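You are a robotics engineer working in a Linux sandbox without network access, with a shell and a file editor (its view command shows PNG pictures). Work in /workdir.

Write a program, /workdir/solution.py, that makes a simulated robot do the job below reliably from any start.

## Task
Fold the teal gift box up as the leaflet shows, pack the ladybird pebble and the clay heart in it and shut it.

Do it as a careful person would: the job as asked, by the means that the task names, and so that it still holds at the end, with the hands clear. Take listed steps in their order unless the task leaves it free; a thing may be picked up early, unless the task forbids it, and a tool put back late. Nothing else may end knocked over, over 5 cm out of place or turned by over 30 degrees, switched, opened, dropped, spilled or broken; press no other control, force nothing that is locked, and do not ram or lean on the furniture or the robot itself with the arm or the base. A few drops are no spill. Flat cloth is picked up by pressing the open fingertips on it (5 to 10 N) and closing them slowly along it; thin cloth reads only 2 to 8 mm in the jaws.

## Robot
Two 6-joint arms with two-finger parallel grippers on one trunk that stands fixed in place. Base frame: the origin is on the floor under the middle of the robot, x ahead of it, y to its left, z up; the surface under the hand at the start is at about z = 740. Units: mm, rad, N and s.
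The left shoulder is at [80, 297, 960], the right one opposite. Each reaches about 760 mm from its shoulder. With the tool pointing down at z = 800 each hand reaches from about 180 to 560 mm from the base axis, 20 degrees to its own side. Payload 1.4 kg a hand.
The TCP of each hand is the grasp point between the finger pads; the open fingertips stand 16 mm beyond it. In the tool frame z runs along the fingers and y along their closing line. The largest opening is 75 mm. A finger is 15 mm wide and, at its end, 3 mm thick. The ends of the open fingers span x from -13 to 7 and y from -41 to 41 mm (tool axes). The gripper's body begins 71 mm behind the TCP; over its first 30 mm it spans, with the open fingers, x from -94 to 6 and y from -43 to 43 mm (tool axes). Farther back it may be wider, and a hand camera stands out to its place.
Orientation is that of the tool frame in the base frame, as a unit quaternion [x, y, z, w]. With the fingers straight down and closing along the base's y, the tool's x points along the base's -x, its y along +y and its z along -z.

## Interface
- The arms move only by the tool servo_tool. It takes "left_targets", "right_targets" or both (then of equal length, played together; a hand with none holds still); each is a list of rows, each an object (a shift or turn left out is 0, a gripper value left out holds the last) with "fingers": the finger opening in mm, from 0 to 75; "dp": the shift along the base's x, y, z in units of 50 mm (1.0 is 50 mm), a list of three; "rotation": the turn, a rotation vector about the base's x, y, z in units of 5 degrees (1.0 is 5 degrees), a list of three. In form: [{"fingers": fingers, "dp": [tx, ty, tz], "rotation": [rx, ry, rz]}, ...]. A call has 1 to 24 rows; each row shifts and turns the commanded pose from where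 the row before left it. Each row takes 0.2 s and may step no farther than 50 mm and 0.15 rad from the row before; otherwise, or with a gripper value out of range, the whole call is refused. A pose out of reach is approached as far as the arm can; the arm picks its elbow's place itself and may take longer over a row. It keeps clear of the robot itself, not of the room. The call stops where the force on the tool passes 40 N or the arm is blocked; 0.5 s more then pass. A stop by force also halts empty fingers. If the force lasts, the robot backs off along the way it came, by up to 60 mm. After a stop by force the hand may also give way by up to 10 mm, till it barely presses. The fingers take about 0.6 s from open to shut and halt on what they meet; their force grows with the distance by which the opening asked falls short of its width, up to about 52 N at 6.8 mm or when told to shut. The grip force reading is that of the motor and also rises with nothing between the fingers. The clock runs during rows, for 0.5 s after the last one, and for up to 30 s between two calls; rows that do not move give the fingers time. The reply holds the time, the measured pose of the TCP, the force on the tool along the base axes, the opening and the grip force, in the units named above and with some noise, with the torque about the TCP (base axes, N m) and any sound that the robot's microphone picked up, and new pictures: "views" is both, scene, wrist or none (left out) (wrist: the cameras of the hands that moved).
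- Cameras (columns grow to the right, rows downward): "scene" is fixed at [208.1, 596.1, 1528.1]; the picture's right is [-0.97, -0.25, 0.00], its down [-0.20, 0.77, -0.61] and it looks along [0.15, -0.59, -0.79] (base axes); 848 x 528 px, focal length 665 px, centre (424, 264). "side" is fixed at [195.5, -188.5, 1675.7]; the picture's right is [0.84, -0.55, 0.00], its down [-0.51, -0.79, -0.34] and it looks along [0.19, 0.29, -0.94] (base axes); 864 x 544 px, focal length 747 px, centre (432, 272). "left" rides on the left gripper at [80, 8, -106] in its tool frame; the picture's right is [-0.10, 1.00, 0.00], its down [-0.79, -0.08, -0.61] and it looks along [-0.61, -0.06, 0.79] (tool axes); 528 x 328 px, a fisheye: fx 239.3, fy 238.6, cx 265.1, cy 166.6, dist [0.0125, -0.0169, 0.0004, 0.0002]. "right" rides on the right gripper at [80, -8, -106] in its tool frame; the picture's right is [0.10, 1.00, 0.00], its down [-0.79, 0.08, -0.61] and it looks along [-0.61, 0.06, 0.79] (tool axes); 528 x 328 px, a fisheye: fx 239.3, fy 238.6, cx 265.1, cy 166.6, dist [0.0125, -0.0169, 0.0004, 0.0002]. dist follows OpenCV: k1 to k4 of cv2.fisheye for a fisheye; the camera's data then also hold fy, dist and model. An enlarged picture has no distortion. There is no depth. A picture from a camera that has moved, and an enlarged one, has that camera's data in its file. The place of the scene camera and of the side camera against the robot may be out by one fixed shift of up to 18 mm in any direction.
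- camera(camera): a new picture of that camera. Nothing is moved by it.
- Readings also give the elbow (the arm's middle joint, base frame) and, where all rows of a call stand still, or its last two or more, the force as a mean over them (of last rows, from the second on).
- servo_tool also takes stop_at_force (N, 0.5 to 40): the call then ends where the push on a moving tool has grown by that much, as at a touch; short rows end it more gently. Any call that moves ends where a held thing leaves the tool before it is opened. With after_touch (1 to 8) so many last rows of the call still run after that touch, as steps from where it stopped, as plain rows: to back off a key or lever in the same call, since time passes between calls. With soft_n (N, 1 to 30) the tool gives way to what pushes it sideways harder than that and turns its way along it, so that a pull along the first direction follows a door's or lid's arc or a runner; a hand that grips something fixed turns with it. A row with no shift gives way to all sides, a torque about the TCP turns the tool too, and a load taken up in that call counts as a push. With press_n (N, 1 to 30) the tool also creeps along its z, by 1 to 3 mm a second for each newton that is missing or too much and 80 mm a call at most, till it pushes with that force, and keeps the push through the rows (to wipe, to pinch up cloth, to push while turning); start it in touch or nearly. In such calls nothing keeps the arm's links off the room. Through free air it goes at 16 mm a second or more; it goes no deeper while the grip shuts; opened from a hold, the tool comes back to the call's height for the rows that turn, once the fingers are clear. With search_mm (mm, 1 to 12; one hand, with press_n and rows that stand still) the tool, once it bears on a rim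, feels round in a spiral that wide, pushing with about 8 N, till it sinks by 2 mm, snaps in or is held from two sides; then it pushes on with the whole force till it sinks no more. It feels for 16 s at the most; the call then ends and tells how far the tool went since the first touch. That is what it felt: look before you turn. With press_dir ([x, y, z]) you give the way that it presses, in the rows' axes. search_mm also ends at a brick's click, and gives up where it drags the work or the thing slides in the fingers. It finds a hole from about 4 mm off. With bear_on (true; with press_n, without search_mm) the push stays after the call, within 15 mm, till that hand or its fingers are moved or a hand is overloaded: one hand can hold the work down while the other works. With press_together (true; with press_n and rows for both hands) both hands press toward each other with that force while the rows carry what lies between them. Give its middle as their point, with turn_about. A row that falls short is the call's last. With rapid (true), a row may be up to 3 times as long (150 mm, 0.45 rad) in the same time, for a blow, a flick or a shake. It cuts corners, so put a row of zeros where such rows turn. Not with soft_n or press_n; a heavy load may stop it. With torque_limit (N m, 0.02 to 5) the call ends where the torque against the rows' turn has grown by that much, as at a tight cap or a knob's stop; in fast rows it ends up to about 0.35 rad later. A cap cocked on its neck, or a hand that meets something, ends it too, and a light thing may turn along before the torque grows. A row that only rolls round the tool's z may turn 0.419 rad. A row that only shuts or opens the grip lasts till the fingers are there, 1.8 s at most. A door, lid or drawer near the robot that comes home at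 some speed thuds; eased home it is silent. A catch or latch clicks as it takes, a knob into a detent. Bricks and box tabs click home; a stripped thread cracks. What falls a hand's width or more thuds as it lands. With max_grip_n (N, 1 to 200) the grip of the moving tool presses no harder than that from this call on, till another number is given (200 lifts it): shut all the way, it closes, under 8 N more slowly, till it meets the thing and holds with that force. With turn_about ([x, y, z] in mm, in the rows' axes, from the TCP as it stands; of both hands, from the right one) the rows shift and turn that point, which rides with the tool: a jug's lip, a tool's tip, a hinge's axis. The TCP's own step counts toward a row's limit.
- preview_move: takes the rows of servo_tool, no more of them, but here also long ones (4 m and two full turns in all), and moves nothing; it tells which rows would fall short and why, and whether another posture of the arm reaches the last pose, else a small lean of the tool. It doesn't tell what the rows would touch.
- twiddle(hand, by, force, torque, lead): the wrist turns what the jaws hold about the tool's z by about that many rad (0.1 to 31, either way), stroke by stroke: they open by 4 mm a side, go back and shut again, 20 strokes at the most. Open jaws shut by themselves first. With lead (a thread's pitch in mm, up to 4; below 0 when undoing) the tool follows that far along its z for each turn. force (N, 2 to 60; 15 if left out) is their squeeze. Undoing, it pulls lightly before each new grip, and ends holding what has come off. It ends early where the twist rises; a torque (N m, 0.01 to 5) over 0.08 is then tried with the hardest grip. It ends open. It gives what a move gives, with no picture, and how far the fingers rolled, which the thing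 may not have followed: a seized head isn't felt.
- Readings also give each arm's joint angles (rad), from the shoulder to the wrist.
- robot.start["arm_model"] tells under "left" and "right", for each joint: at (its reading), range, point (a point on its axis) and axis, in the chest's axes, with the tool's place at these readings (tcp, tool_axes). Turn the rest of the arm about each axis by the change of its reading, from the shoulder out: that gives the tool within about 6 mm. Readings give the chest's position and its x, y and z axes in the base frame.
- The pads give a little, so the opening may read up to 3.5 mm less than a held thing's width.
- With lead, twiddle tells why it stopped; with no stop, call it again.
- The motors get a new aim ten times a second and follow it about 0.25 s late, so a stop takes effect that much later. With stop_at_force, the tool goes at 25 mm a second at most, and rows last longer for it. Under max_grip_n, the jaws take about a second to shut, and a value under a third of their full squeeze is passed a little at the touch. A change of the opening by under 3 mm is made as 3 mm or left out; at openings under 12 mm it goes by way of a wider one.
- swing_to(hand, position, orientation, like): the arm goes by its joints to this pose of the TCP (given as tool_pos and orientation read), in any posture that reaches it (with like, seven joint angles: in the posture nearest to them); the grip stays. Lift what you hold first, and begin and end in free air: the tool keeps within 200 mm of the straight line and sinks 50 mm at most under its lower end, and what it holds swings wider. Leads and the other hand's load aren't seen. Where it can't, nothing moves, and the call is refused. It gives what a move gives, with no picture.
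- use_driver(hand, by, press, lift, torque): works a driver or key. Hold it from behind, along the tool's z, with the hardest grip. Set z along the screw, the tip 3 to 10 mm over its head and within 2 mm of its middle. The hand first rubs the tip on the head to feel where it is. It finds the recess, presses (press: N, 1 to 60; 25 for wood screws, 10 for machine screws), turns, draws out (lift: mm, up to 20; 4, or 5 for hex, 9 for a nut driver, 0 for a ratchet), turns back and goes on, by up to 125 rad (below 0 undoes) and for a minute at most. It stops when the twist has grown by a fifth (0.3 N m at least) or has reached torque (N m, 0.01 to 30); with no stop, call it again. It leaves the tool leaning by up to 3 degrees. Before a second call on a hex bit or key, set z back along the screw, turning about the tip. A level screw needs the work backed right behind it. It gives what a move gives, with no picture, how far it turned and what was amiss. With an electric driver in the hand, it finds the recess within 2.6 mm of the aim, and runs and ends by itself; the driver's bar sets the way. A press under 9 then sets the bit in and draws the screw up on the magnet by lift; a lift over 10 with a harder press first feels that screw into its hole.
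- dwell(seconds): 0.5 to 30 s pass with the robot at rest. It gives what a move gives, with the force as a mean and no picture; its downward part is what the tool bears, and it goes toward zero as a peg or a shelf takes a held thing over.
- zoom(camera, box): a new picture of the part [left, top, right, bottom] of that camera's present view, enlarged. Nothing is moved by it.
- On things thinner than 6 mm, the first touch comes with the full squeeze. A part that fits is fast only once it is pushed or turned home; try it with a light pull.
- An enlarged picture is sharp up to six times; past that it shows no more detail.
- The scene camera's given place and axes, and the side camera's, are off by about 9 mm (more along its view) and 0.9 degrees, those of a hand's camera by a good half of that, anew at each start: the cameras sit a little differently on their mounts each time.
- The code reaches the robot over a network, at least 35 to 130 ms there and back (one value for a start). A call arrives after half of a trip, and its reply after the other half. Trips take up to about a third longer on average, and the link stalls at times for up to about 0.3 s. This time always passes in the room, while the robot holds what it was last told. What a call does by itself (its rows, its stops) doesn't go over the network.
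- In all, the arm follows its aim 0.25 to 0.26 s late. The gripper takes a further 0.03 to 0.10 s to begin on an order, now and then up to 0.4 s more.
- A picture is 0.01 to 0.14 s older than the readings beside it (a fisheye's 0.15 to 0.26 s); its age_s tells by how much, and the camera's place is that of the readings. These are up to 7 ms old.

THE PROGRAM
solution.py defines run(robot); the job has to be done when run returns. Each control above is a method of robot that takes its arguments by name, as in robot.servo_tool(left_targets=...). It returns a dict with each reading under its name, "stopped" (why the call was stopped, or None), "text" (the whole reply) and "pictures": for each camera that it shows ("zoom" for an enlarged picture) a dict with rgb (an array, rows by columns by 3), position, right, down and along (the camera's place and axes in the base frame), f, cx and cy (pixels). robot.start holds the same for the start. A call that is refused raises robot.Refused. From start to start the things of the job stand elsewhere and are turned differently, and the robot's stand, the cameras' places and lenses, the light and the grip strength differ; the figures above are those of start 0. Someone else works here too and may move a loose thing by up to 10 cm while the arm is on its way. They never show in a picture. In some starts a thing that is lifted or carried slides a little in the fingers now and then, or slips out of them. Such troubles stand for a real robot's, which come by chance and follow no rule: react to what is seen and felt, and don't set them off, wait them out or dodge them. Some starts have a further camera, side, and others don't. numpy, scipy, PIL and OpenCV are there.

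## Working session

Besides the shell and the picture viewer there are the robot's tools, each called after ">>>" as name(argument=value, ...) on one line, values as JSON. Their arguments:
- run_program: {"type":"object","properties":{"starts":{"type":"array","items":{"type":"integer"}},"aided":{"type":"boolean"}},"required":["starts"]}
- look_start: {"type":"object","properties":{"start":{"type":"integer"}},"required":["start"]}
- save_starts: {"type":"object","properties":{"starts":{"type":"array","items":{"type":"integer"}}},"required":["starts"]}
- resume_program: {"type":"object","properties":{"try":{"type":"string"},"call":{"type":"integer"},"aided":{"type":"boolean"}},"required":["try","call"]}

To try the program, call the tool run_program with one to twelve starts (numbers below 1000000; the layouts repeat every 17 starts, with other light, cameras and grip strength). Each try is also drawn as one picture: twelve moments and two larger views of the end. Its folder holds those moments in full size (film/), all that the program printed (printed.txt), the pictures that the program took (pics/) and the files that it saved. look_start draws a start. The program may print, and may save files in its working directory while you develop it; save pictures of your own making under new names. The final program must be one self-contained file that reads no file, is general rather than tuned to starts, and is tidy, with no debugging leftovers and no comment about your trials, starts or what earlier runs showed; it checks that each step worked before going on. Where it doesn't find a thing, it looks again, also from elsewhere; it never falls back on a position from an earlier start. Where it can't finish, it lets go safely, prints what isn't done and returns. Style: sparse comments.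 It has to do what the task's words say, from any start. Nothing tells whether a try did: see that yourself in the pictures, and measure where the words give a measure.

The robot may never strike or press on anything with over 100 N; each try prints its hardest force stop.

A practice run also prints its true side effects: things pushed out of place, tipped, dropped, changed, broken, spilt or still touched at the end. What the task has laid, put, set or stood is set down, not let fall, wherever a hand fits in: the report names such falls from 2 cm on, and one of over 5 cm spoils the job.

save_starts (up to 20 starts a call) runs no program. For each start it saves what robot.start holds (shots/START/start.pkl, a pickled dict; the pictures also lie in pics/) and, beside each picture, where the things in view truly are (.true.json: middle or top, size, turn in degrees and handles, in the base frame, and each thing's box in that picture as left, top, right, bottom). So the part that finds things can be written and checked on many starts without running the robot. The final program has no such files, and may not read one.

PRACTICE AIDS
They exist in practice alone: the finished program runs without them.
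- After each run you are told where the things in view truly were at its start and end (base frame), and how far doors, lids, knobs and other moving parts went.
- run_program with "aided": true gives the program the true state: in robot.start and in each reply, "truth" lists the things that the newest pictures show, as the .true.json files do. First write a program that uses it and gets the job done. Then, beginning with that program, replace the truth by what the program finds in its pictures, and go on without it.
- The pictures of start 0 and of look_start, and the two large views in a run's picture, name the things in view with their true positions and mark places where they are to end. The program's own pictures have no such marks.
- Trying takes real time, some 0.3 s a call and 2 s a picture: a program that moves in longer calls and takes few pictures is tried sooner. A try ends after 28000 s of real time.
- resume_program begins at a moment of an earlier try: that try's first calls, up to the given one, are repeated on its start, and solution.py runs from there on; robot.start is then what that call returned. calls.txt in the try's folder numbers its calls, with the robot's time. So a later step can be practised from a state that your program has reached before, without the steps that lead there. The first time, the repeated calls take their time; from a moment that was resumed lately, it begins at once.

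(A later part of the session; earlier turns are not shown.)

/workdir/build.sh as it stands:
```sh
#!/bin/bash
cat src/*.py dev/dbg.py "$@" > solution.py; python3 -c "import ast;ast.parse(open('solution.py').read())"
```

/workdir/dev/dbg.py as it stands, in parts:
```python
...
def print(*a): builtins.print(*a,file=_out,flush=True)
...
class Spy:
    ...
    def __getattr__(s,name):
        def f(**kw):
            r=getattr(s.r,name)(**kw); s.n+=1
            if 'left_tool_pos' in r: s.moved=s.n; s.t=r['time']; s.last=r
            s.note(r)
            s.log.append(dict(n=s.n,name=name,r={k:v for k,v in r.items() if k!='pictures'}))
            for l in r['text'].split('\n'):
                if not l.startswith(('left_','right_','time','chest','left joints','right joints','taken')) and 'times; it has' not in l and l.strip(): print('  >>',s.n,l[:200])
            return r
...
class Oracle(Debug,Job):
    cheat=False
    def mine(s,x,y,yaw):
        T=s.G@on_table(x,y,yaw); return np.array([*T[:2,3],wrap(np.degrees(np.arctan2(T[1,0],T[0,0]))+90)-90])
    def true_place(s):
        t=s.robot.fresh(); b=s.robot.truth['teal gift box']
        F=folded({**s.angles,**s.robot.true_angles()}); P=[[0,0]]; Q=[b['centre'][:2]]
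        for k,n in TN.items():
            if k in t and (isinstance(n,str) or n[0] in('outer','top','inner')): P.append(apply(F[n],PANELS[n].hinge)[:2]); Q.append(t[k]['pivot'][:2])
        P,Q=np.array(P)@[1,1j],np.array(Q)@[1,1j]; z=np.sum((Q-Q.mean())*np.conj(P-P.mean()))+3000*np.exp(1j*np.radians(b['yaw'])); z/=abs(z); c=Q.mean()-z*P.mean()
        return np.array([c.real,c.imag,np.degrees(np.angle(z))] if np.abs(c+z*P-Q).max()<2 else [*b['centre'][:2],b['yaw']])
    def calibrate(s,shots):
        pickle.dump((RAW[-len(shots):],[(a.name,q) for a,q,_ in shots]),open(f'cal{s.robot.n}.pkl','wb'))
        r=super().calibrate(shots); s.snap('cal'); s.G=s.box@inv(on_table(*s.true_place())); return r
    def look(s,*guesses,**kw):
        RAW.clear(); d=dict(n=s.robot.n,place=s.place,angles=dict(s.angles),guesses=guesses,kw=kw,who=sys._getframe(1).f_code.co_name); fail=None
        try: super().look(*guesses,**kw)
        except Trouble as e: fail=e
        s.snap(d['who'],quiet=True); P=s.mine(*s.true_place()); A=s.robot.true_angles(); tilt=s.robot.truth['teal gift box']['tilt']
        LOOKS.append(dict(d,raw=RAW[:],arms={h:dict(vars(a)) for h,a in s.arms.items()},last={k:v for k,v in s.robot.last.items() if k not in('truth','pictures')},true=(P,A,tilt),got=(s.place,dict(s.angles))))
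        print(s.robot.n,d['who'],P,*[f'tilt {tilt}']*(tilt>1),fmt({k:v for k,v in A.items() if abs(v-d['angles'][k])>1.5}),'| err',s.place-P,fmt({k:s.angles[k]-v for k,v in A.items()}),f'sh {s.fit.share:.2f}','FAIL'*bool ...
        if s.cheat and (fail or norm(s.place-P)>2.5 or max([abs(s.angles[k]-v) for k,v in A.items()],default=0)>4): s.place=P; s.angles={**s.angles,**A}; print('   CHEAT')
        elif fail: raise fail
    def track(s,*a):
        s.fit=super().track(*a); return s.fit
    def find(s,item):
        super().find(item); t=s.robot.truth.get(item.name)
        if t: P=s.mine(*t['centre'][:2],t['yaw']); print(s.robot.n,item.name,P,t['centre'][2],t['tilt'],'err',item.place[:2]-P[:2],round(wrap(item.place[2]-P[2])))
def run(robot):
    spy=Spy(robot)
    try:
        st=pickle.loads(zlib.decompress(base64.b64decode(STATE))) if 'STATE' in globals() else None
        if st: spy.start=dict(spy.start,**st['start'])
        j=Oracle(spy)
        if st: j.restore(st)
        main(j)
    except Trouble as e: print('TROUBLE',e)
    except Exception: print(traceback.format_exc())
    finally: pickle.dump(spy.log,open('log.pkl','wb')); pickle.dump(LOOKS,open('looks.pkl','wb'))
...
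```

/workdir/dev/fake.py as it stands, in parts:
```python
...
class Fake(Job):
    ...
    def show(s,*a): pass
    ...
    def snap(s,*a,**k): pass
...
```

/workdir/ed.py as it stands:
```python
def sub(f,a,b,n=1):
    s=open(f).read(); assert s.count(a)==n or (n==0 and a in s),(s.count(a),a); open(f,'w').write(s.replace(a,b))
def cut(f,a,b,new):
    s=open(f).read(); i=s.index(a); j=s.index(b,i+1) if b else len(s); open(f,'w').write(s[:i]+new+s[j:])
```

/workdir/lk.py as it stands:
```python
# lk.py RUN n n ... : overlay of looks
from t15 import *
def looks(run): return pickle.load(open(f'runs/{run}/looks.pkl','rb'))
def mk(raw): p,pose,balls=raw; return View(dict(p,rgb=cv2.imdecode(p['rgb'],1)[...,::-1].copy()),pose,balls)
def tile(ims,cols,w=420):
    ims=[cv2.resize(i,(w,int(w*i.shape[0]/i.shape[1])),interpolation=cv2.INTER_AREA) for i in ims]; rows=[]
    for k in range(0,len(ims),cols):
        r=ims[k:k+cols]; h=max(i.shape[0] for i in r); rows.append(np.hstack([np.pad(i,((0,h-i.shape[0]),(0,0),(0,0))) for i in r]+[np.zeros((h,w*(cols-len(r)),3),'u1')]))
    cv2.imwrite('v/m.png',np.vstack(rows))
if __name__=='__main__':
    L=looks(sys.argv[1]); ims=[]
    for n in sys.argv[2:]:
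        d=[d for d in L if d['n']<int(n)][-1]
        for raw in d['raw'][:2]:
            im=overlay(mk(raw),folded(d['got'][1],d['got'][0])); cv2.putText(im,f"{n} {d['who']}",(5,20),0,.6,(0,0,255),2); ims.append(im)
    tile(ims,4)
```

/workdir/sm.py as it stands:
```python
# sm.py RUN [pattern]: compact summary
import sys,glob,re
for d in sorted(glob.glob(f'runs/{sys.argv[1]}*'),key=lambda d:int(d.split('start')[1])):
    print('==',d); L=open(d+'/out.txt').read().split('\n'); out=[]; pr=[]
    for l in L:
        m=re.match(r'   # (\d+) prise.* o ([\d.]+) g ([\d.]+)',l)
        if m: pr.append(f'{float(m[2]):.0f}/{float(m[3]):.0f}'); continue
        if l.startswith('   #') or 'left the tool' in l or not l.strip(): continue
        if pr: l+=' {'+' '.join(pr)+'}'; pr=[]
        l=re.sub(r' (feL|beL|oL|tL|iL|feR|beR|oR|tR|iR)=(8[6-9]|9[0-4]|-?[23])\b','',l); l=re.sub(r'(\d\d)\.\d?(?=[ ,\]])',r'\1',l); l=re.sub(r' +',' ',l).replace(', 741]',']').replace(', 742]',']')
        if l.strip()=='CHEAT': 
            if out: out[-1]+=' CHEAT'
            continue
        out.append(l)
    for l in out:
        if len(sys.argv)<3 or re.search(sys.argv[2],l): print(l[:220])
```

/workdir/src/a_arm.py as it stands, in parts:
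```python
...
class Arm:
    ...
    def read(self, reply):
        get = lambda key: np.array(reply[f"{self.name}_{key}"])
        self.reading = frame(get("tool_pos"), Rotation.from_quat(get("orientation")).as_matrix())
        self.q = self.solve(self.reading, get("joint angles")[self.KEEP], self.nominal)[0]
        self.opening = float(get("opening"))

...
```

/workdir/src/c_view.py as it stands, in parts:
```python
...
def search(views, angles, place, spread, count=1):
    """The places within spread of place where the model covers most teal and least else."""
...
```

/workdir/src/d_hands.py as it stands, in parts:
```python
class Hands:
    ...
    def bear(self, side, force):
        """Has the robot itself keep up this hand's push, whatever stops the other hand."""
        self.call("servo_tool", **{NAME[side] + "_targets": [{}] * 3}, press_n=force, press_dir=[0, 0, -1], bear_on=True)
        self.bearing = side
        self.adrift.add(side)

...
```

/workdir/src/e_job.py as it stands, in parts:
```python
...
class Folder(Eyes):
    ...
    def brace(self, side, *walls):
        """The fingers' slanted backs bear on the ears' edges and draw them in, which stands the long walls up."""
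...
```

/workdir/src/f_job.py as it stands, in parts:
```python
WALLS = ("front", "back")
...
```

```bash
cd /workdir; python3 sm.py 099 | grep -v "cal \|MARK\| push \| carry\|prepare" | sed -E 's/ sh 0\.[6-9][0-9]//; s/ err \[ ?-?[01]\.[0-9]? +-?[01]\.[0-9]? +-?0\.[0-9]? *\]//' | cut -c1-170
```

```text
== runs/099_start1
125 prise [364, 5.0] -93 0 back=31 beR=10 {71/12 70/10 70/16 69/12 68/10 62/9}
131 raise_back [375 2.9 -92] back=7 | 
136 wall [363, 5.0] -93 0 lid=8 wR=4
142 raise_back [374 2.8 -93] back=77 | 
149 raise_walls [374 2.9 -93] | 
173 prise [409, 4.0] -91 0 iL=44 {67/13 67/12 67/10 66/10 60/15 60/13 59/9}
179 lift_flap [420 1.4 -90] iL=20 | 
191 prise [409, 3.0] -91 0 iR=44 {68/9 67/15 67/13 66/10 60/8 60/13 59/10}
197 lift_flap [420 0.7 -90] iR=20 | 
207 prise [408, 3.0] -91 0 front=31 {69/16 68/14 68/12 66/11 65/10}
213 raise_front [419 0.7 -90] | 
219 wall [409, 3.0] -90 0 front=124
227 raise_front [420 0.7 -90] | 
233 ear [409, 3.0] -90 0 back=56 beR=162
239 turn_ear [420 0.6 -90] back=59 | lid=2 
243 ear [409, 3.0] -90 0 front=64 feR=172
249 turn_ear [420 0.6 -90] front=64 feR=100 | lid=2 
256 turn_ears [420 0.7 -90] | 
262 ear [409, 3.0] -90 0 back=56 beL=167
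268 turn_ear [420 0.6 -90] beL=98 | feR=8  CHEAT
273 ear [408, 3.0] -90 0 feL=172
279 turn_ear [419 0.6 -90] feL=100 | 
286 turn_ears [419 0.7 -90] | 
293 lock_side [422 4.1 -91] front=73 back=93 feL=106 beL=108 iL=20 | feL=-5 beL=-11  CHEAT
298 roll [405, 61] -86 0 back=84 feL=130 beL=148 oR=85
302 latch [405, 61] -86 0 back=84 feL=130 beL=148 oR=78
304 latch [405, 61] -86 0 back=84 feL=130 beL=148 oR=82
306 latch [405, 61] -86 0 back=84 feL=130 beL=148 oR=78
308 latch [405, 61] -86 0 back=84 feL=130 beL=148 oR=83
310 latch [405, 61] -86 0 back=84 feL=130 beL=148 oR=78
322 lock_side [423 46 -87] front=70 feL=100 beL=98 oR=44 | feL=5 beL=10 wL=-2 tR=40 iR=51  CHEAT
trouble: the blank lies out of reach
330 recover [423 46 -87 ] | 
trouble: the blank lies out of reach
338 recover [423 46 -87 ] | 
trouble: the blank lies out of reach
346 recover [423 46 -87 ] | 
trouble: the blank lies out of reach
354 recover [423 46 -87 ] | 
trouble: the blank lies out of reach
362 recover [423 46 -87 ] | 
trouble: the blank lies out of reach
370 recover [423 46 -87 ] | 
trouble: the blank lies out of reach
378 recover [423 46 -87 ] | 
trouble: the blank lies out of reach
386 recover [423 46 -87 ] | 
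trouble: the blank lies out of reach
394 recover [423 46 -87 ] | 
trouble: the blank lies out of reach
402 recover [423 46 -87 ] | 
trouble: the blank lies out of reach
408 recover [423 46 -87 ] | 
trouble: the blank lies out of reach
416 recover [423 46 -87 ] | 
trouble: the blank lies out of reach
424 recover [423 46 -87 ] | 
trouble: the blank lies out of reach
432 recover [423 46 -87 ] | 
trouble: the blank lies out of reach
440 recover [423 46 -87 ] | 
trouble: the blank lies out of reach
448 recover [423 46 -87 ] | 
trouble: the blank lies out of reach
456 recover [423 46 -87 ] | 
trouble: the blank lies out of reach
464 recover [423 46 -87 ] | 
trouble: the blank lies out of reach
472 recover [423 46 -87 ] | 
trouble: the blank lies out of reach
480 recover [423 46 -87 ] | 
trouble: the blank lies out of reach
488 recover [423 46 -87 ] | 
trouble: the blank lies out of reach
494 recover [423 46 -87 ] | 
trouble: the blank lies out of reach
502 recover [423 46 -87 ] | 
trouble: the blank lies out of reach
510 recover [423 46 -87 ] | 
trouble: the blank lies out of reach
518 recover [423 46 -87 ] | 
trouble: the blank lies out of reach
526 recover [423 46 -87 ] | 
trouble: the blank lies out of reach
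534 recover [423 46 -87 ] | 
trouble: the blank lies out of reach
542 recover [423 46 -87 ] | 
trouble: the blank lies out of reach
550 recover [423 46 -87 ] | 
trouble: the blank lies out of reach
558 recover [423 46 -87 ] | 
trouble: the blank lies out of reach
566 recover [423 46 -87 ] | 
trouble: the blank lies out of reach
574 recover [423 46 -87 ] | 
trouble: the blank lies out of reach
580 recover [423 46 -87 ] | 
TROUBLE the blank lies out of reach
== runs/099_start4
86 ladybird pebble [411 237 38] 751 0 err [0.3 2.6] 172
99 ladybird pebble [510 295 -22] 751 0 err [0.9 1.2] -7
166 prise [370, 5.0] -86 1 back=30 beR=10 {68/16 68/15 68/12 66/10 55/9 54/16}
172 raise_back [373 -2.7 -87] back=8 | 
177 wall [369, 5.0] -87 0 lid=8 wR=4
183 raise_back [373 -2.7 -87] back=78 | wR=2 
190 raise_walls [373 -2.8 -87] | 
226 prise [414, 8.0] -91 0 iL=44 {67/13 67/11 66/13 66/10 60/15 60/13 59/10}
232 lift_flap [418 -0.4 -91] iL=20 | wR=2 
244 prise [414, 7.0] -91 0 iR=45 {67/16 67/13 66/12 66/11 61/14 60/11 60/15}
250 lift_flap [418 -1.4 -91] iR=21 | wR=2 
260 prise [413, 7.0] -91 0 front=31 {69/14 68/12 68/10 67/14 67/11}
266 raise_front [417 -1.1 -91] | wR=2 
272 wall [413, 7.0] -91 0 front=125
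280 raise_front [417 -1.4 -91] iL=20 | wR=2 
286 ear [413, 7.0] -91 0 back=56 beR=164
292 turn_ear [417 -1.4 -91] back=59 iL=20 beR=96 | lid=2 
296 ear [413, 7.0] -91 0 front=63 iL=20 feR=172
302 turn_ear [417 -1.4 -91] front=63 iL=20 feR=100 | lid=2 
309 turn_ears [417 -1.4 -91] iL=20 | 
315 ear [413, 7.0] -91 0 beL=170
321 turn_ear [417 -1.5 -91] beL=99 | lid=2 beL=-52 feR=6  CHEAT
326 ear [413, 7.0] -91 0 feL=172
332 turn_ear [417 -1.5 -91] feL=100 | 
339 turn_ears [417 -1.4 -91] iL=20 | 
346 lock_side [421 0.9 -91] front=73 back=93 feL=105 beL=105 iL=20 | front=-3 feL=-4 beL=-6  CHEAT
351 roll [409, 65] -84 0 back=82 feL=124 beL=149 oR=84
355 latch [409, 65] -84 0 back=82 feL=124 beL=149 oR=77
357 latch [409, 65] -84 0 back=82 feL=124 beL=149 oR=82
359 latch [409, 65] -84 0 back=81 feL=124 beL=149 oR=77
361 latch [409, 65] -84 0 back=81 feL=124 beL=149 oR=82
363 latch [409, 65] -84 0 back=81 feL=124 beL=149 oR=77
375 lock_side [421 46 -85] front=70 feL=100 beL=100 oR=43 | feL=5 beL=5 tR=6 iR=-5  CHEAT
trouble: the blank lies out of reach
383 recover [421 46 -85] | 
trouble: the blank lies out of reach
391 recover [421 46 -85] | 
trouble: the blank lies out of reach
399 recover [421 46 -85] | 
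trouble: the blank lies out of reach
407 recover [421 46 -85] | 
trouble: the blank lies out of reach
415 recover [421 46 -85] | 
trouble: the blank lies out of reach
423 recover [421 46 -85] | 
trouble: the blank lies out of reach
431 recover [421 46 -85] | 
trouble: the blank lies out of reach
439 recover [421 46 -85] | 
trouble: the blank lies out of reach
447 recover [421 46 -85] | 
trouble: the blank lies out of reach
455 recover [421 46 -85] | 
trouble: the blank lies out of reach
461 recover [421 46 -85] | 
trouble: the blank lies out of reach
469 recover [421 46 -85] | 
trouble: the blank lies out of reach
477 recover [421 46 -85] | 
trouble: the blank lies out of reach
485 recover [421 46 -85] | 
trouble: the blank lies out of reach
493 recover [421 46 -85] | 
trouble: the blank lies out of reach
501 recover [421 46 -85] | 
trouble: the blank lies out of reach
509 recover [421 46 -85] | 
trouble: the blank lies out of reach
517 recover [421 46 -85] | 
trouble: the blank lies out of reach
525 recover [421 46 -85] | 
trouble: the blank lies out of reach
533 recover [421 46 -85] | 
trouble: the blank lies out of reach
541 recover [421 46 -85] | 
trouble: the blank lies out of reach
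547 recover [421 46 -85] | 
trouble: the blank lies out of reach
555 recover [421 46 -85] | 
trouble: the blank lies out of reach
563 recover [421 46 -85] | 
trouble: the blank lies out of reach
571 recover [421 46 -85] | 
trouble: the blank lies out of reach
579 recover [421 46 -85] | 
trouble: the blank lies out of reach
587 recover [421 46 -85] | 
trouble: the blank lies out of reach
595 recover [421 46 -85] iL=20 | 
trouble: the blank lies out of reach
603 recover [421 46 -85] | 
trouble: the blank lies out of reach
611 recover [421 46 -85] iL=20 | 
trouble: the blank lies out of reach
619 recover [421 46 -85] iL=20 | 
trouble: the blank lies out of reach
627 recover [421 46 -85] iL=20 | 
trouble: the blank lies out of reach
633 recover [421 46 -85] iL=20 | 
TROUBLE the blank lies out of reach
== runs/099_start7
86 ladybird pebble [ 283 250 -126] 751 0 err [-0.6 0.5] 0
99 ladybird pebble [511 298 -29] 751 0 err [-0.5 1.8] -1
130 prise [357, -2.0] -91 0 back=30 beR=9 {70/14 70/12 70/13 69/14 64/10 59/9}
136 raise_back [354 -1.1 -91 ] back=7 | 
141 wall [356, -2.0] -91 0 lid=8 wR=4
147 raise_back [353 -1.1 -91] back=77 | 
154 raise_walls [353 -1.1 -91] | 
190 prise [421, -1.0] -91 0 iL=44 {68/14 68/13 67/13 61/7 61/12 60/13 60/14}
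196 lift_flap [418 -0.4 -91 ] iL=20 | wR=2 
208 prise [420, -3.0] -91 0 iR=43 {67/14 67/13 63/14 61/14 61/14 60/15 60/13}
214 lift_flap [417 -1.1 -90] iR=19 | wR=2 
224 prise [420, -1.0] -91 0 front=29 {69/14 68/16 68/13 67/14 64/10}
230 raise_front [419 -0.9 -90] | wR=2 
236 wall [422, -2.0] -90 0 front=124
244 raise_front [419 -0.9 -90] | wR=2 
250 ear [422, -2.0] -90 0 front=73 back=56 beR=164
256 turn_ear [419 -0.9 -90] front=73 back=58 beR=95 | lid=2 
260 ear [422, -2.0] -90 0 front=65 feR=172
266 turn_ear [419 -0.9 -90] front=65 feR=100 | lid=2 
273 turn_ears [419 -0.9 -90] | wR=2 
279 ear [422, -2.0] -90 0 back=56 beL=166
285 turn_ear [419 -1.2 -90] beL=96 iR=19 | feR=8 beR=5 wR=2  CHEAT
289 ear [422, -2.0] -90 0 front=63 feL=172
295 turn_ear [419 -1.2 -90] front=63 feL=100 | 
302 turn_ears [419 -1.1 -90] | 
311 lock_side [ 409 13 -104 ] front=70 back=93 feL=109 beL=112 | feL=-8 beL=-16  CHEAT
trouble: the right arm can't reach [ 343 -208 769]
320 recover [ 407 15 -103] feL=100 beL=97 | feL=4 beL=5 beR=4  CHEAT
339 lock_side [419 -0.2 -93] front=88 back=93 feL=104 wL=-2 | lid=2 feL=-4 beL=4 wL=2 
344 roll [438, 31] -80 0 front=93 back=70 feL=137 beL=115 tR=15 iR=29
348 latch [438, 31] -80 0 front=93 back=70 feL=137 beL=115 tR=46 iR=21
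350 latch [438, 31] -80 0 front=93 back=70 feL=137 beL=115 tR=50 iR=21
352 latch [438, 31] -80 0 front=93 back=70 feL=137 beL=115 tR=46 iR=21
 >> 353 stops so far: 1, the hardest at 40 N
 >> 353 stopped in row 13 (right hand): the force on the tool passed its limit at 40 N (the readings are from after the stop); the commanded pose is now the measured one
trouble: a move was cut short (stopped in row 13 (right hand): the force on the tool passed its limit at 40 N (the readings are from after the stop); the commanded pose i
 >> 354 stops so far: 1, the hardest at 40 N
 >> 355 stops so far: 1, the hardest at 40 N
 >> 356 stops so far: 1, the hardest at 40 N
 >> 357 stops so far: 1, the hardest at 40 N
 >> 358 stops so far: 1, the hardest at 40 N
 >> 359 stops so far: 1, the hardest at 40 N
 >> 360 stops so far: 1, the hardest at 40 N
 >> 361 stops so far: 1, the hardest at 40 N
 >> 362 stops so far: 1, the hardest at 40 N
367 recover [441 70 -90] front=73 back=62 oR=52 tR=27 iR=21 | err [-20 -70 -3.2] front=15 back=30 lid=2 oR=-52 tR=-27 sh 0.36 FAIL CHEAT
 >> 368 stops so far: 1, the hardest at 40 N
 >> 369 stops so far: 1, the hardest at 40 N
trouble: the blank lies out of reach
 >> 370 stops so far: 1, the hardest at 40 N
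 >> 371 stops so far: 1, the hardest at 40 N
 >> 372 stops so far: 1, the hardest at 40 N
375 recover [441 70 -90] | 
 >> 376 stops so far: 1, the hardest at 40 N
 >> 377 stops so far: 1, the hardest at 40 N
trouble: the blank lies out of reach
 >> 378 stops so far: 1, the hardest at 40 N
 >> 379 stops so far: 1, the hardest at 40 N
 >> 380 stops so far: 1, the hardest at 40 N
383 recover [441 70 -90] | 
 >> 384 stops so far: 1, the hardest at 40 N
 >> 385 stops so far: 1, the hardest at 40 N
trouble: the blank lies out of reach
 >> 386 stops so far: 1, the hardest at 40 N
 >> 387 stops so far: 1, the hardest at 40 N
 >> 388 stops so far: 1, the hardest at 40 N
391 recover [441 70 -90] | 
 >> 392 stops so far: 1, the hardest at 40 N
 >> 393 stops so far: 1, the hardest at 40 N
trouble: the blank lies out of reach
 >> 394 stops so far: 1, the hardest at 40 N
 >> 395 stops so far: 1, the hardest at 40 N
 >> 396 stops so far: 1, the hardest at 40 N
399 recover [441 70 -90] | 
 >> 400 stops so far: 1, the hardest at 40 N
 >> 401 stops so far: 1, the hardest at 40 N
trouble: the blank lies out of reach
 >> 402 stops so far: 1, the hardest at 40 N
 >> 403 stops so far: 1, the hardest at 40 N
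 >> 404 stops so far: 1, the hardest at 40 N
407 recover [441 70 -90] tR=27 | 
 >> 408 stops so far: 1, the hardest at 40 N
 >> 409 stops so far: 1, the hardest at 40 N
trouble: the blank lies out of reach
 >> 410 stops so far: 1, the hardest at 40 N
 >> 411 stops so far: 1, the hardest at 40 N
 >> 412 stops so far: 1, the hardest at 40 N
415 recover [441 70 -90] tR=27 iR=21 | tR=4 
 >> 416 stops so far: 1, the hardest at 40 N
 >> 417 stops so far: 1, the hardest at 40 N
trouble: the blank lies out of reach
 >> 418 stops so far: 1, the hardest at 40 N
 >> 419 stops so far: 1, the hardest at 40 N
 >> 420 stops so far: 1, the hardest at 40 N
423 recover [441 70 -90] tR=27 iR=21 | tR=4 iR=-4  CHEAT
 >> 424 stops so far: 1, the hardest at 40 N
 >> 425 stops so far: 1, the hardest at 40 N
trouble: the blank lies out of reach
 >> 426 stops so far: 1, the hardest at 40 N
 >> 427 stops so far: 1, the hardest at 40 N
 >> 428 stops so far: 1, the hardest at 40 N
431 recover [441 70 -90] | 
 >> 432 stops so far: 1, the hardest at 40 N
 >> 433 stops so far: 1, the hardest at 40 N
trouble: the blank lies out of reach
 >> 434 stops so far: 1, the hardest at 40 N
 >> 435 stops so far: 1, the hardest at 40 N
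 >> 436 stops so far: 1, the hardest at 40 N
439 recover [441 70 -90] | 
 >> 440 stops so far: 1, the hardest at 40 N
 >> 441 stops so far: 1, the hardest at 40 N
trouble: the blank lies out of reach
 >> 442 stops so far: 1, the hardest at 40 N
 >> 443 stops so far: 1, the hardest at 40 N
 >> 444 stops so far: 1, the hardest at 40 N
447 recover [441 70 -90] | 
trouble: the blank lies out of reach
 >> 448 stops so far: 1, the hardest at 40 N
 >> 449 stops so far: 1, the hardest at 40 N
 >> 450 stops so far: 1, the hardest at 40 N
453 recover [441 70 -90] | 
 >> 454 stops so far: 1, the hardest at 40 N
 >> 455 stops so far: 1, the hardest at 40 N
trouble: the blank lies out of reach
 >> 456 stops so far: 1, the hardest at 40 N
 >> 457 stops so far: 1, the hardest at 40 N
 >> 458 stops so far: 1, the hardest at 40 N
461 recover [441 70 -90] tR=27 | 
 >> 462 stops so far: 1, the hardest at 40 N
 >> 463 stops so far: 1, the hardest at 40 N
trouble: the blank lies out of reach
 >> 464 stops so far: 1, the hardest at 40 N
 >> 465 stops so far: 1, the hardest at 40 N
 >> 466 stops so far: 1, the hardest at 40 N
469 recover [441 70 -90] tR=27 iR=21 | 
 >> 470 stops so far: 1, the hardest at 40 N
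 >> 471 stops so far: 1, the hardest at 40 N
trouble: the blank lies out of reach
 >> 472 stops so far: 1, the hardest at 40 N
 >> 473 stops so far: 1, the hardest at 40 N
 >> 474 stops so far: 1, the hardest at 40 N
477 recover [441 70 -90] tR=27 iR=21 | tR=4 iR=-4  CHEAT
 >> 478 stops so far: 1, the hardest at 40 N
 >> 479 stops so far: 1, the hardest at 40 N
trouble: the blank lies out of reach
 >> 480 stops so far: 1, the hardest at 40 N
 >> 481 stops so far: 1, the hardest at 40 N
 >> 482 stops so far: 1, the hardest at 40 N
485 recover [441 70 -90] | 
 >> 486 stops so far: 1, the hardest at 40 N
 >> 487 stops so far: 1, the hardest at 40 N
trouble: the blank lies out of reach
 >> 488 stops so far: 1, the hardest at 40 N
 >> 489 stops so far: 1, the hardest at 40 N
 >> 490 stops so far: 1, the hardest at 40 N
493 recover [441 70 -90] | 
 >> 494 stops so far: 1, the hardest at 40 N
 >> 495 stops so far: 1, the hardest at 40 N
trouble: the blank lies out of reach
 >> 496 stops so far: 1, the hardest at 40 N
 >> 497 stops so far: 1, the hardest at 40 N
 >> 498 stops so far: 1, the hardest at 40 N
501 recover [441 70 -90] | 
 >> 502 stops so far: 1, the hardest at 40 N
 >> 503 stops so far: 1, the hardest at 40 N
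trouble: the blank lies out of reach
 >> 504 stops so far: 1, the hardest at 40 N
 >> 505 stops so far: 1, the hardest at 40 N
 >> 506 stops so far: 1, the hardest at 40 N
509 recover [441 70 -90] | 
 >> 510 stops so far: 1, the hardest at 40 N
 >> 511 stops so far: 1, the hardest at 40 N
trouble: the blank lies out of reach
 >> 512 stops so far: 1, the hardest at 40 N
 >> 513 stops so far: 1, the hardest at 40 N
 >> 514 stops so far: 1, the hardest at 40 N
517 recover [441 70 -90] tR=27 | 
 >> 518 stops so far: 1, the hardest at 40 N
 >> 519 stops so far: 1, the hardest at 40 N
trouble: the blank lies out of reach
 >> 520 stops so far: 1, the hardest at 40 N
 >> 521 stops so far: 1, the hardest at 40 N
 >> 522 stops so far: 1, the hardest at 40 N
525 recover [441 70 -90] tR=27 iR=21 | tR=4 
 >> 526 stops so far: 1, the hardest at 40 N
 >> 527 stops so far: 1, the hardest at 40 N
trouble: the blank lies out of reach
 >> 528 stops so far: 1, the hardest at 40 N
 >> 529 stops so far: 1, the hardest at 40 N
 >> 530 stops so far: 1, the hardest at 40 N
533 recover [441 70 -90] tR=27 iR=21 | tR=5 iR=-4  CHEAT
trouble: the blank lies out of reach
 >> 534 stops so far: 1, the hardest at 40 N
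 >> 535 stops so far: 1, the hardest at 40 N
 >> 536 stops so far: 1, the hardest at 40 N
539 recover [441 70 -90] | 
TROUBLE the blank lies out of reach
== runs/099_start8
86 ladybird pebble [ 426 141 -143] 751 0 err [-0.6 1. ] -6
 >> 92 the left forearm leant on something, up to 11 N
 >> 93 the left forearm leant on something, up to 11 N
99 ladybird pebble [ 534 204 -233] 751 0 err [-1.6 2.9] 180
103 clay heart [ 428 -340 17] 748 0 err [0.5 0.9] 1
116 clay heart [ 508 -322 -11] 748 0 err [ 9.9 -10] 0
147 prise [295, -27] -89 0 back=31 beR=12 {69/15 69/13 68/11 67/12 66/12 64/10}
153 raise_back [282 -28 -90 ] back=8 | 
158 wall [294, -27] -90 0 lid=8 wR=3
164 raise_back [281 -28 -90] back=78 | 
171 raise_walls [281 -28 -90] | 
207 prise [432, -17] -87 0 iL=44 {69/16 69/14 69/12 67/12 66/11 60/16 59/13}
213 lift_flap [420 -19 -87] iL=20 | wR=2 
225 prise [432, -18] -87 0 iR=44 {68/13 68/11 67/13 66/10 65/10 60/15 59/12}
231 lift_flap [419 -19 -87] iR=20 | wR=2 
241 prise [431, -17] -87 0 front=32 {70/15 70/13 69/10 69/15 68/11}
247 raise_front [419 -19 -87] | wR=2 
253 wall [432, -17] -86 0 front=121
261 raise_front [419 -19 -86] | wR=2 
267 ear [432, -17] -86 0 back=58 beR=168
273 turn_ear [419 -19 -86] back=59 beR=98 | lid=2 
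277 ear [432, -17] -86 0 front=63 iL=20 feR=172 iR=20
283 turn_ear [419 -19 -86] front=63 iL=20 feR=100 | lid=2 
290 turn_ears [419 -19 -86] iL=20 iR=20 | wR=2 
296 ear [431, -17] -86 0 back=56 beL=165 feR=97
302 turn_ear [419 -19 -86] beL=96 feR=97 iR=20 | lid=2 feR=4 wR=2  CHEAT
307 ear [431, -17] -86 0 front=61 feL=171
313 turn_ear [419 -19 -86] front=61 feL=100 | 
320 turn_ears [419 -19 -87 ] | 
327 lock_side [418 -19 -87] front=89 back=89 feL=106 | feL=-6 beL=5  CHEAT
332 roll [431, -17] -86 0 tR=16 iR=138
 >> 336 heard: click
337 latch [432, -17] -86 0 feL=108
339 latch [432, -17] -86 0 feL=108
350 lock_side [419 -19 -86] feL=100 | feL=6  CHEAT
359 lock_side [419 -17 -86] | 
364 roll [433, -16] -86 0 tL=17 iL=138
369 latch [434, -17] -86 0 tL=70 iL=107
 >> 370 stops so far: 1, the hardest at 40 N
 >> 370 stopped in row 2 (left hand): the force on the tool passed its limit at 40 N (the readings are from after the stop); the commanded pose is now the measured one
trouble: a move was cut short (stopped in row 2 (left hand): the force on the tool passed its limit at 40 N (the readings are from after the stop); the commanded pose is 
 >> 371 stops so far: 1, the hardest at 40 N
 >> 372 stops so far: 1, the hardest at 40 N
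 >> 373 stops so far: 1, the hardest at 40 N
 >> 374 stops so far: 1, the hardest at 40 N
 >> 375 stops so far: 1, the hardest at 40 N
 >> 376 stops so far: 1, the hardest at 40 N
 >> 377 stops so far: 1, the hardest at 40 N
 >> 378 stops so far: 1, the hardest at 40 N
 >> 379 stops so far: 1, the hardest at 40 N
 >> 380 stops so far: 1, the hardest at 40 N
383 recover [424 -12 -86] oL=51 tL=-4 iL=78 | oL=-51 tL=4 iL=-24  CHEAT
 >> 384 stops so far: 1, the hardest at 40 N
 >> 385 stops so far: 1, the hardest at 40 N
 >> 386 stops so far: 1, the hardest at 40 N
 >> 387 stops so far: 1, the hardest at 40 N
 >> 388 stops so far: 1, the hardest at 40 N
 >> 389 stops so far: 1, the hardest at 40 N
392 lock_side [423 -11 -85] | 
 >> 393 stops so far: 1, the hardest at 40 N
 >> 394 stops so far: 1, the hardest at 40 N
396 roll [443, -15] -88 0 back=84 lid=-8 beL=107 oL=53 tL=14 iL=106
 >> 397 stops so far: 1, the hardest at 40 N
 >> 398 stops so far: 1, the hardest at 40 N
 >> 399 stops so far: 1, the hardest at 40 N
400 latch [443, -15] -88 0 lid=-4 feL=100 beL=112 oL=54 tL=14 iL=106
 >> 401 stops so far: 1, the hardest at 40 N
402 latch [443, -15] -88 0 lid=-7 feL=101 beL=113 oL=54 tL=14 iL=106
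 >> 403 stops so far: 1, the hardest at 40 N
404 latch [443, -15] -88 0 lid=-5 feL=100 beL=112 oL=54 tL=14 iL=106
 >> 405 stops so far: 2, the hardest at 40 N
 >> 405 stopped in row 9 (left hand): the force on the tool passed its limit at 40 N (the readings are from after the stop); the commanded pose is now the measured one
trouble: a move was cut short (stopped in row 9 (left hand): the force on the tool passed its limit at 40 N (the readings are from after the stop); the commanded pose is 
 >> 406 stops so far: 2, the hardest at 40 N
 >> 407 left hand out of reach, approached as far as the arm can: row 1 (row 1: the arm would meet the other arm; short by 6.0 mm and 0.0 rad)
 >> 407 stops so far: 2, the hardest at 40 N
 >> 408 left hand out of reach, approached as far as the arm can: row 1 (row 1: the arm would meet the other arm; short by 25 mm and 0.0 rad)
 >> 408 stops so far: 2, the hardest at 40 N
 >> 409 stops so far: 2, the hardest at 40 N
 >> 410 stops so far: 2, the hardest at 40 N
 >> 411 stops so far: 2, the hardest at 40 N
 >> 412 stops so far: 2, the hardest at 40 N
 >> 413 stops so far: 2, the hardest at 40 N
416 recover [428 -17 -88] back=87 feL=99 tL=14 iL=107 | feL=-8 oL=28 tL=-17  CHEAT
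 >> 417 stops so far: 2, the hardest at 40 N
 >> 418 right hand out of reach, approached as far as the arm can: row 3 (row 3: the arm would meet the other arm; short by 7.0 mm and 0.0 rad)
 >> 418 stops so far: 2, the hardest at 40 N
trouble: a move was cut short (out of reach)
 >> 419 stops so far: 2, the hardest at 40 N
 >> 420 left hand out of reach, approached as far as the arm can: row 1 (row 1: the arm would meet the other arm; short by 23 mm and 0.0 rad)
 >> 420 stops so far: 2, the hardest at 40 N
 >> 421 stops so far: 2, the hardest at 40 N
 >> 422 stops so far: 2, the hardest at 40 N
 >> 423 stops so far: 2, the hardest at 40 N
 >> 424 stops so far: 2, the hardest at 40 N
 >> 425 stops so far: 2, the hardest at 40 N
 >> 426 stops so far: 2, the hardest at 40 N
 >> 427 stops so far: 2, the hardest at 40 N
430 recover [428 -17 -88] oL=46 tL=4 iL=79 | tL=-14 iL=13  CHEAT
 >> 431 stops so far: 2, the hardest at 40 N
 >> 432 stops so far: 2, the hardest at 40 N
 >> 433 stops so far: 2, the hardest at 40 N
 >> 434 stops so far: 2, the hardest at 40 N
 >> 435 stops so far: 2, the hardest at 40 N
 >> 436 stops so far: 2, the hardest at 40 N
439 lock_side [428 -16 -87] | 
 >> 440 stops so far: 2, the hardest at 40 N
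 >> 441 stops so far: 2, the hardest at 40 N
 >> 442 stops so far: 2, the hardest at 40 N
444 roll [451, -25] -91 0 lid=-7 oL=47 tL=15 iL=106
 >> 445 stops so far: 2, the hardest at 40 N
 >> 446 stops so far: 2, the hardest at 40 N
 >> 447 stops so far: 2, the hardest at 40 N
448 latch [451, -25] -91 0 lid=-4 tL=15 iL=107
 >> 449 stops so far: 2, the hardest at 40 N
450 latch [451, -25] -91 0 tL=15 iL=107
 >> 451 stops so far: 2, the hardest at 40 N
452 latch [452, -25] -91 0 beL=85 tL=15 iL=107
 >> 453 stops so far: 3, the hardest at 40 N
 >> 453 stopped in row 6 (left hand): the force on the tool passed its limit at 40 N (the readings are from after the stop); the commanded pose is now the measured one
trouble: a move was cut short (stopped in row 6 (left hand): the force on the tool passed its limit at 40 N (the readings are from after the stop); the commanded pose is 
 >> 454 stops so far: 3, the hardest at 40 N
 >> 455 left hand out of reach, approached as far as the arm can: row 2 (row 2: the arm would meet the other arm; short by 16 mm and 0.0 rad)
 >> 455 stops so far: 3, the hardest at 40 N
 >> 456 left hand out of reach, approached as far as the arm can: row 1 (row 1: the arm would meet the other arm; short by 23 mm and 0.0 rad)
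 >> 456 stops so far: 3, the hardest at 40 N
 >> 457 stops so far: 3, the hardest at 40 N
 >> 458 stops so far: 3, the hardest at 40 N
 >> 459 stops so far: 3, the hardest at 40 N
 >> 460 stops so far: 3, the hardest at 40 N
 >> 461 stops so far: 3, the hardest at 40 N
464 recover [438 -26 -93] beL=82 oL=37 tL=13 iL=111 | feL=-8 beL=4 wL=-2 oL=46 tL=6 iL=-14  CHEAT
TROUBLE a move was cut short (stopped in row 6 (left hand): the force on the tool passed its limit at 40 N (the readings are from after the stop); the commanded pose is n
== runs/099_start11
86 clay heart [ 560 -202 -106] 748 0 err [0.8 0.4] -1
trouble: the clay heart wasn't caught
98 recover [490 52 -80] | 
105 clay heart [ 643 -245 -104] 748 0 err [-1.4 -0.8] -3
118 clay heart [ 507 -345 -106] 748 0 err [-1.7 -0.1] -1
161 prise [400, -75] -89 0 back=29 beR=11 {69/14 68/12 68/16 68/14 63/10 55/13}
167 raise_back [402 -79 -89] back=8 | 
172 wall [399, -75] -89 0 lid=8 wR=4
178 raise_back [401 -79 -89] back=77 | wR=5  CHEAT
185 raise_walls [400 -79 -89] | 
209 prise [419, -1.0] -89 0 iL=44 {69/16 68/14 68/12 68/10 65/9 60/13 59/11}
215 lift_flap [422 -6.2 -89] iL=20 | 
226 prise [419, -3.0] -89 0 iR=4 {69/13 69/12 68/10 67/10 54/0 29/0}
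232 lift_flap [422 -7.2 -89] iR=4 | 
244 prise [419, -4.0] -89 0 iR=49 {66/13 66/11 66/10 65/9 60/16 60/13 59/9}
250 lift_flap [422 -7.7 -89] iR=23 | 
260 prise [420, -3.0] -89 0 front=30 {70/10 70/15 70/13 68/10 62/9}
266 raise_front [424 -7.5 -89] | 
272 wall [422, -3.0] -88 0 front=124
280 raise_front [424 -7.8 -89 ] | 
286 ear [422, -3.0] -88 0 back=56 beR=170
292 turn_ear [424 -7.8 -88] back=59 beR=99 | lid=2 
296 ear [422, -3.0] -88 0 front=65 feR=172
302 turn_ear [424 -7.8 -88] front=65 feR=100 | lid=2 
309 turn_ears [424 -7.8 -89 ] | 
315 ear [422, -3.0] -88 0 beL=167 feR=96
321 turn_ear [424 -7.9 -88] beL=98 feR=96 | feR=5 beR=5  CHEAT
325 ear [422, -3.0] -88 0 front=62 feL=171
331 turn_ear [424 -7.9 -88] front=62 feL=100 | 
338 turn_ears [424 -7.8 -88] | 
345 lock_side [428 -5.5 -88] front=73 back=93 feL=104 beL=107 | front=-3 beL=-10  CHEAT
350 roll [451, 23] -70 0 front=70 lid=-3 wL=-17 oR=8 tR=11 iR=152
354 latch [451, 23] -70 0 front=63 lid=-3 wL=-16 feR=65 tR=26 iR=154
356 latch [451, 23] -70 0 front=64 lid=-3 wL=-16 feR=69 tR=26 iR=154
359 latch [451, 23] -70 0 front=63 lid=-3 wL=-15 feR=67 tR=26 iR=154
361 latch [451, 23] -70 0 front=65 lid=-3 wL=-15 feR=71 tR=26 iR=154
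364 latch [451, 23] -70 0 front=64 wL=-15 feR=66 tR=26 iR=154
375 lock_side [450 15 -70] feL=98 beL=98 wL=-6 feR=81 oR=9 tR=11 | err [-3.6 0.7 -1.4] feL=5 beL=10 wL=5 feR=6 oR=81 tR=95 sh 0.53  CHEAT
trouble: the blank lies out of reach
383 recover [450 15 -70] | 
trouble: the blank lies out of reach
391 recover [450 15 -70] | 
trouble: the blank lies out of reach
399 recover [450 15 -70] | 
trouble: the blank lies out of reach
407 recover [450 15 -70] tR=11 | 
trouble: the blank lies out of reach
415 recover [450 15 -70] tR=11 | 
trouble: the blank lies out of reach
423 recover [450 15 -70] tR=11 | 
trouble: the blank lies out of reach
431 recover [450 15 -70] tR=11 | tR=4 
trouble: the blank lies out of reach
439 recover [450 15 -70] tR=11 | tR=4 iR=-4  CHEAT
trouble: the blank lies out of reach
447 recover [450 15 -70] | 
trouble: the blank lies out of reach
455 recover [450 15 -70] | 
trouble: the blank lies out of reach
461 recover [450 15 -70] tR=11 | 
trouble: the blank lies out of reach
469 recover [450 15 -70] tR=11 | 
trouble: the blank lies out of reach
477 recover [450 15 -70] tR=11 | tR=4  CHEAT
trouble: the blank lies out of reach
485 recover [450 15 -70] | 
trouble: the blank lies out of reach
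493 recover [450 15 -70] | 
trouble: the blank lies out of reach
501 recover [450 15 -70] tR=11 | 
trouble: the blank lies out of reach
509 recover [450 15 -70] tR=11 | 
trouble: the blank lies out of reach
517 recover [450 15 -70] tR=11 | 
trouble: the blank lies out of reach
525 recover [450 15 -70] tR=11 | 
trouble: the blank lies out of reach
533 recover [450 15 -70] tR=11 | 
trouble: the blank lies out of reach
541 recover [450 15 -70] tR=11 | 
trouble: the blank lies out of reach
547 recover [450 15 -70] tR=11 | tR=4 
trouble: the blank lies out of reach
555 recover [450 15 -70] tR=11 | tR=5 iR=-4  CHEAT
trouble: the blank lies out of reach
563 recover [450 15 -70] | 
trouble: the blank lies out of reach
571 recover [450 15 -70] | 
trouble: the blank lies out of reach
579 recover [450 15 -70] tR=11 | 
trouble: the blank lies out of reach
587 recover [450 15 -70] tR=11 | 
trouble: the blank lies out of reach
595 recover [450 15 -70] tR=11 | 
trouble: the blank lies out of reach
603 recover [450 15 -70] tR=11 | 
trouble: the blank lies out of reach
611 recover [450 15 -70] tR=11 | 
trouble: the blank lies out of reach
619 recover [450 15 -70] tR=11 | 
trouble: the blank lies out of reach
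627 recover [450 15 -70] tR=11 | tR=4  CHEAT
trouble: the blank lies out of reach
633 recover [450 15 -70] | 
TROUBLE the blank lies out of reach
```

```bash
cd /workdir && cat > /tmp/e.py <<'EOF'
from ed import *
sub('dev/dbg.py',"'right joints','taken')","'right joints','taken','stops so far')")
sub('dev/dbg.py',"    cheat=False\n","""    cheat=False; patience=3
    def recover(s):
        s.patience-=1
        if s.patience<0: raise KeyboardInterrupt
        super().recover()
""")
sub('dev/dbg.py',"    except Exception: print(trace","    except KeyboardInterrupt: print('ABORT')\n    except Exception: print(trace")
cut('sm.py',"    for l in out:\n",None,'''    out=[l for l in out if 'stops so far' not in l and not re.search(r' cal |MARK| carry ',l) or len(sys.argv)>2 and 'MARK' in sys.argv[2] and 'MARK' in l]
    out=[re.sub(r' sh 0\\.[6-9]\\d| err \\[ ?-?[01]\\.\\d? +-?[01]\\.\\d? +-?0\\.\\d? *\\]| (lid|wR|wL)=-?2\\b|\\(the readings.*|; the commanded.*','',l).rstrip(' |') for l in out if len(sys.argv)<3 or re.search(sys.argv[2],l)]
    for l in out[-int(sys.argv[3] if len(sys.argv)>3 else 22):]: print(l[:170])
''')
EOF
python3 -c "exec(open('/tmp/e.py').read())"; python3 sm.py 099 "MARK (turn_ears|lockr|flaps)" | tr '\n' ' ' | sed -E 's/ t=[0-9]+ cpu=[0-9]+//g; s/MARK //g'; rm -f v/m.png; cat > t23.py <<'EOF'
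from lk import *
ims=[]
for a in sys.argv[1:]:
    r,n=a.split(':'); d=[d for d in looks(r) if d['n']<int(n)][-1]
    ims+=[cv2.imread(glob.glob(f'runs/{r}/p{int(n):03d}*')[0])]+[mk(raw).rgb[...,::-1].astype('u1') for raw in d['raw'][:2]]
ims=[cv2.resize(i,(int(i.shape[1]*380/i.shape[0]),380)) for i in ims]; rows=[np.hstack(ims[k:k+3]) for k in range(0,len(ims),3)]; w=max(r.shape[1] for r in rows)
cv2.imwrite('v/m.png',np.vstack([np.pad(r,((0,0),(0,w-r.shape[1]),(0,0))) for r in rows]))
EOF
sed -i '1a import glob' t23.py; python3 t23.py 099_start1:293 099_start8:327
```

```text
== runs/099_start1 flaps 197 turn_ears 286 == runs/099_start4 flaps 250 turn_ears 339 == runs/099_start7 flaps 214 turn_ears 302 == runs/099_start8 flaps 231 turn_ears 320 lockright 350 == runs/099_start11 flaps 250 turn_ears 338 
```

View /workdir/v/m.png

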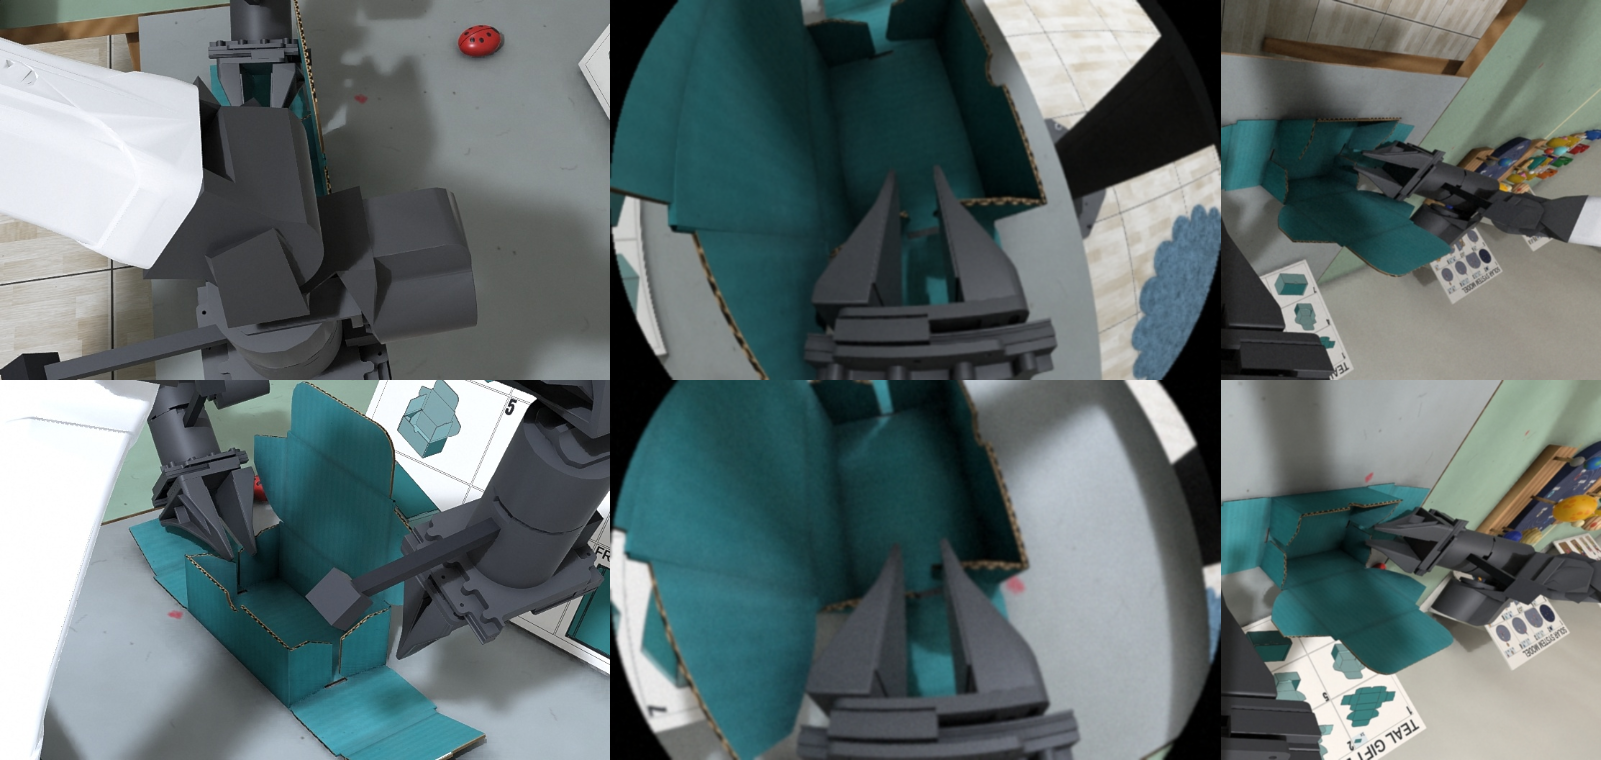

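```bash
cd /workdir && cat > dev/x2.py <<'EOF'
def main(j):
    j.cheat=True; j.trace=1; j.brace(-1,*WALLS); j.bear(-1,18); j.show('b',-1); j.snap('b',-1)
EOF
./build.sh runs/099_start1/mark_turn_ears.txt dev/x2.py
```

```text
(no output)
```

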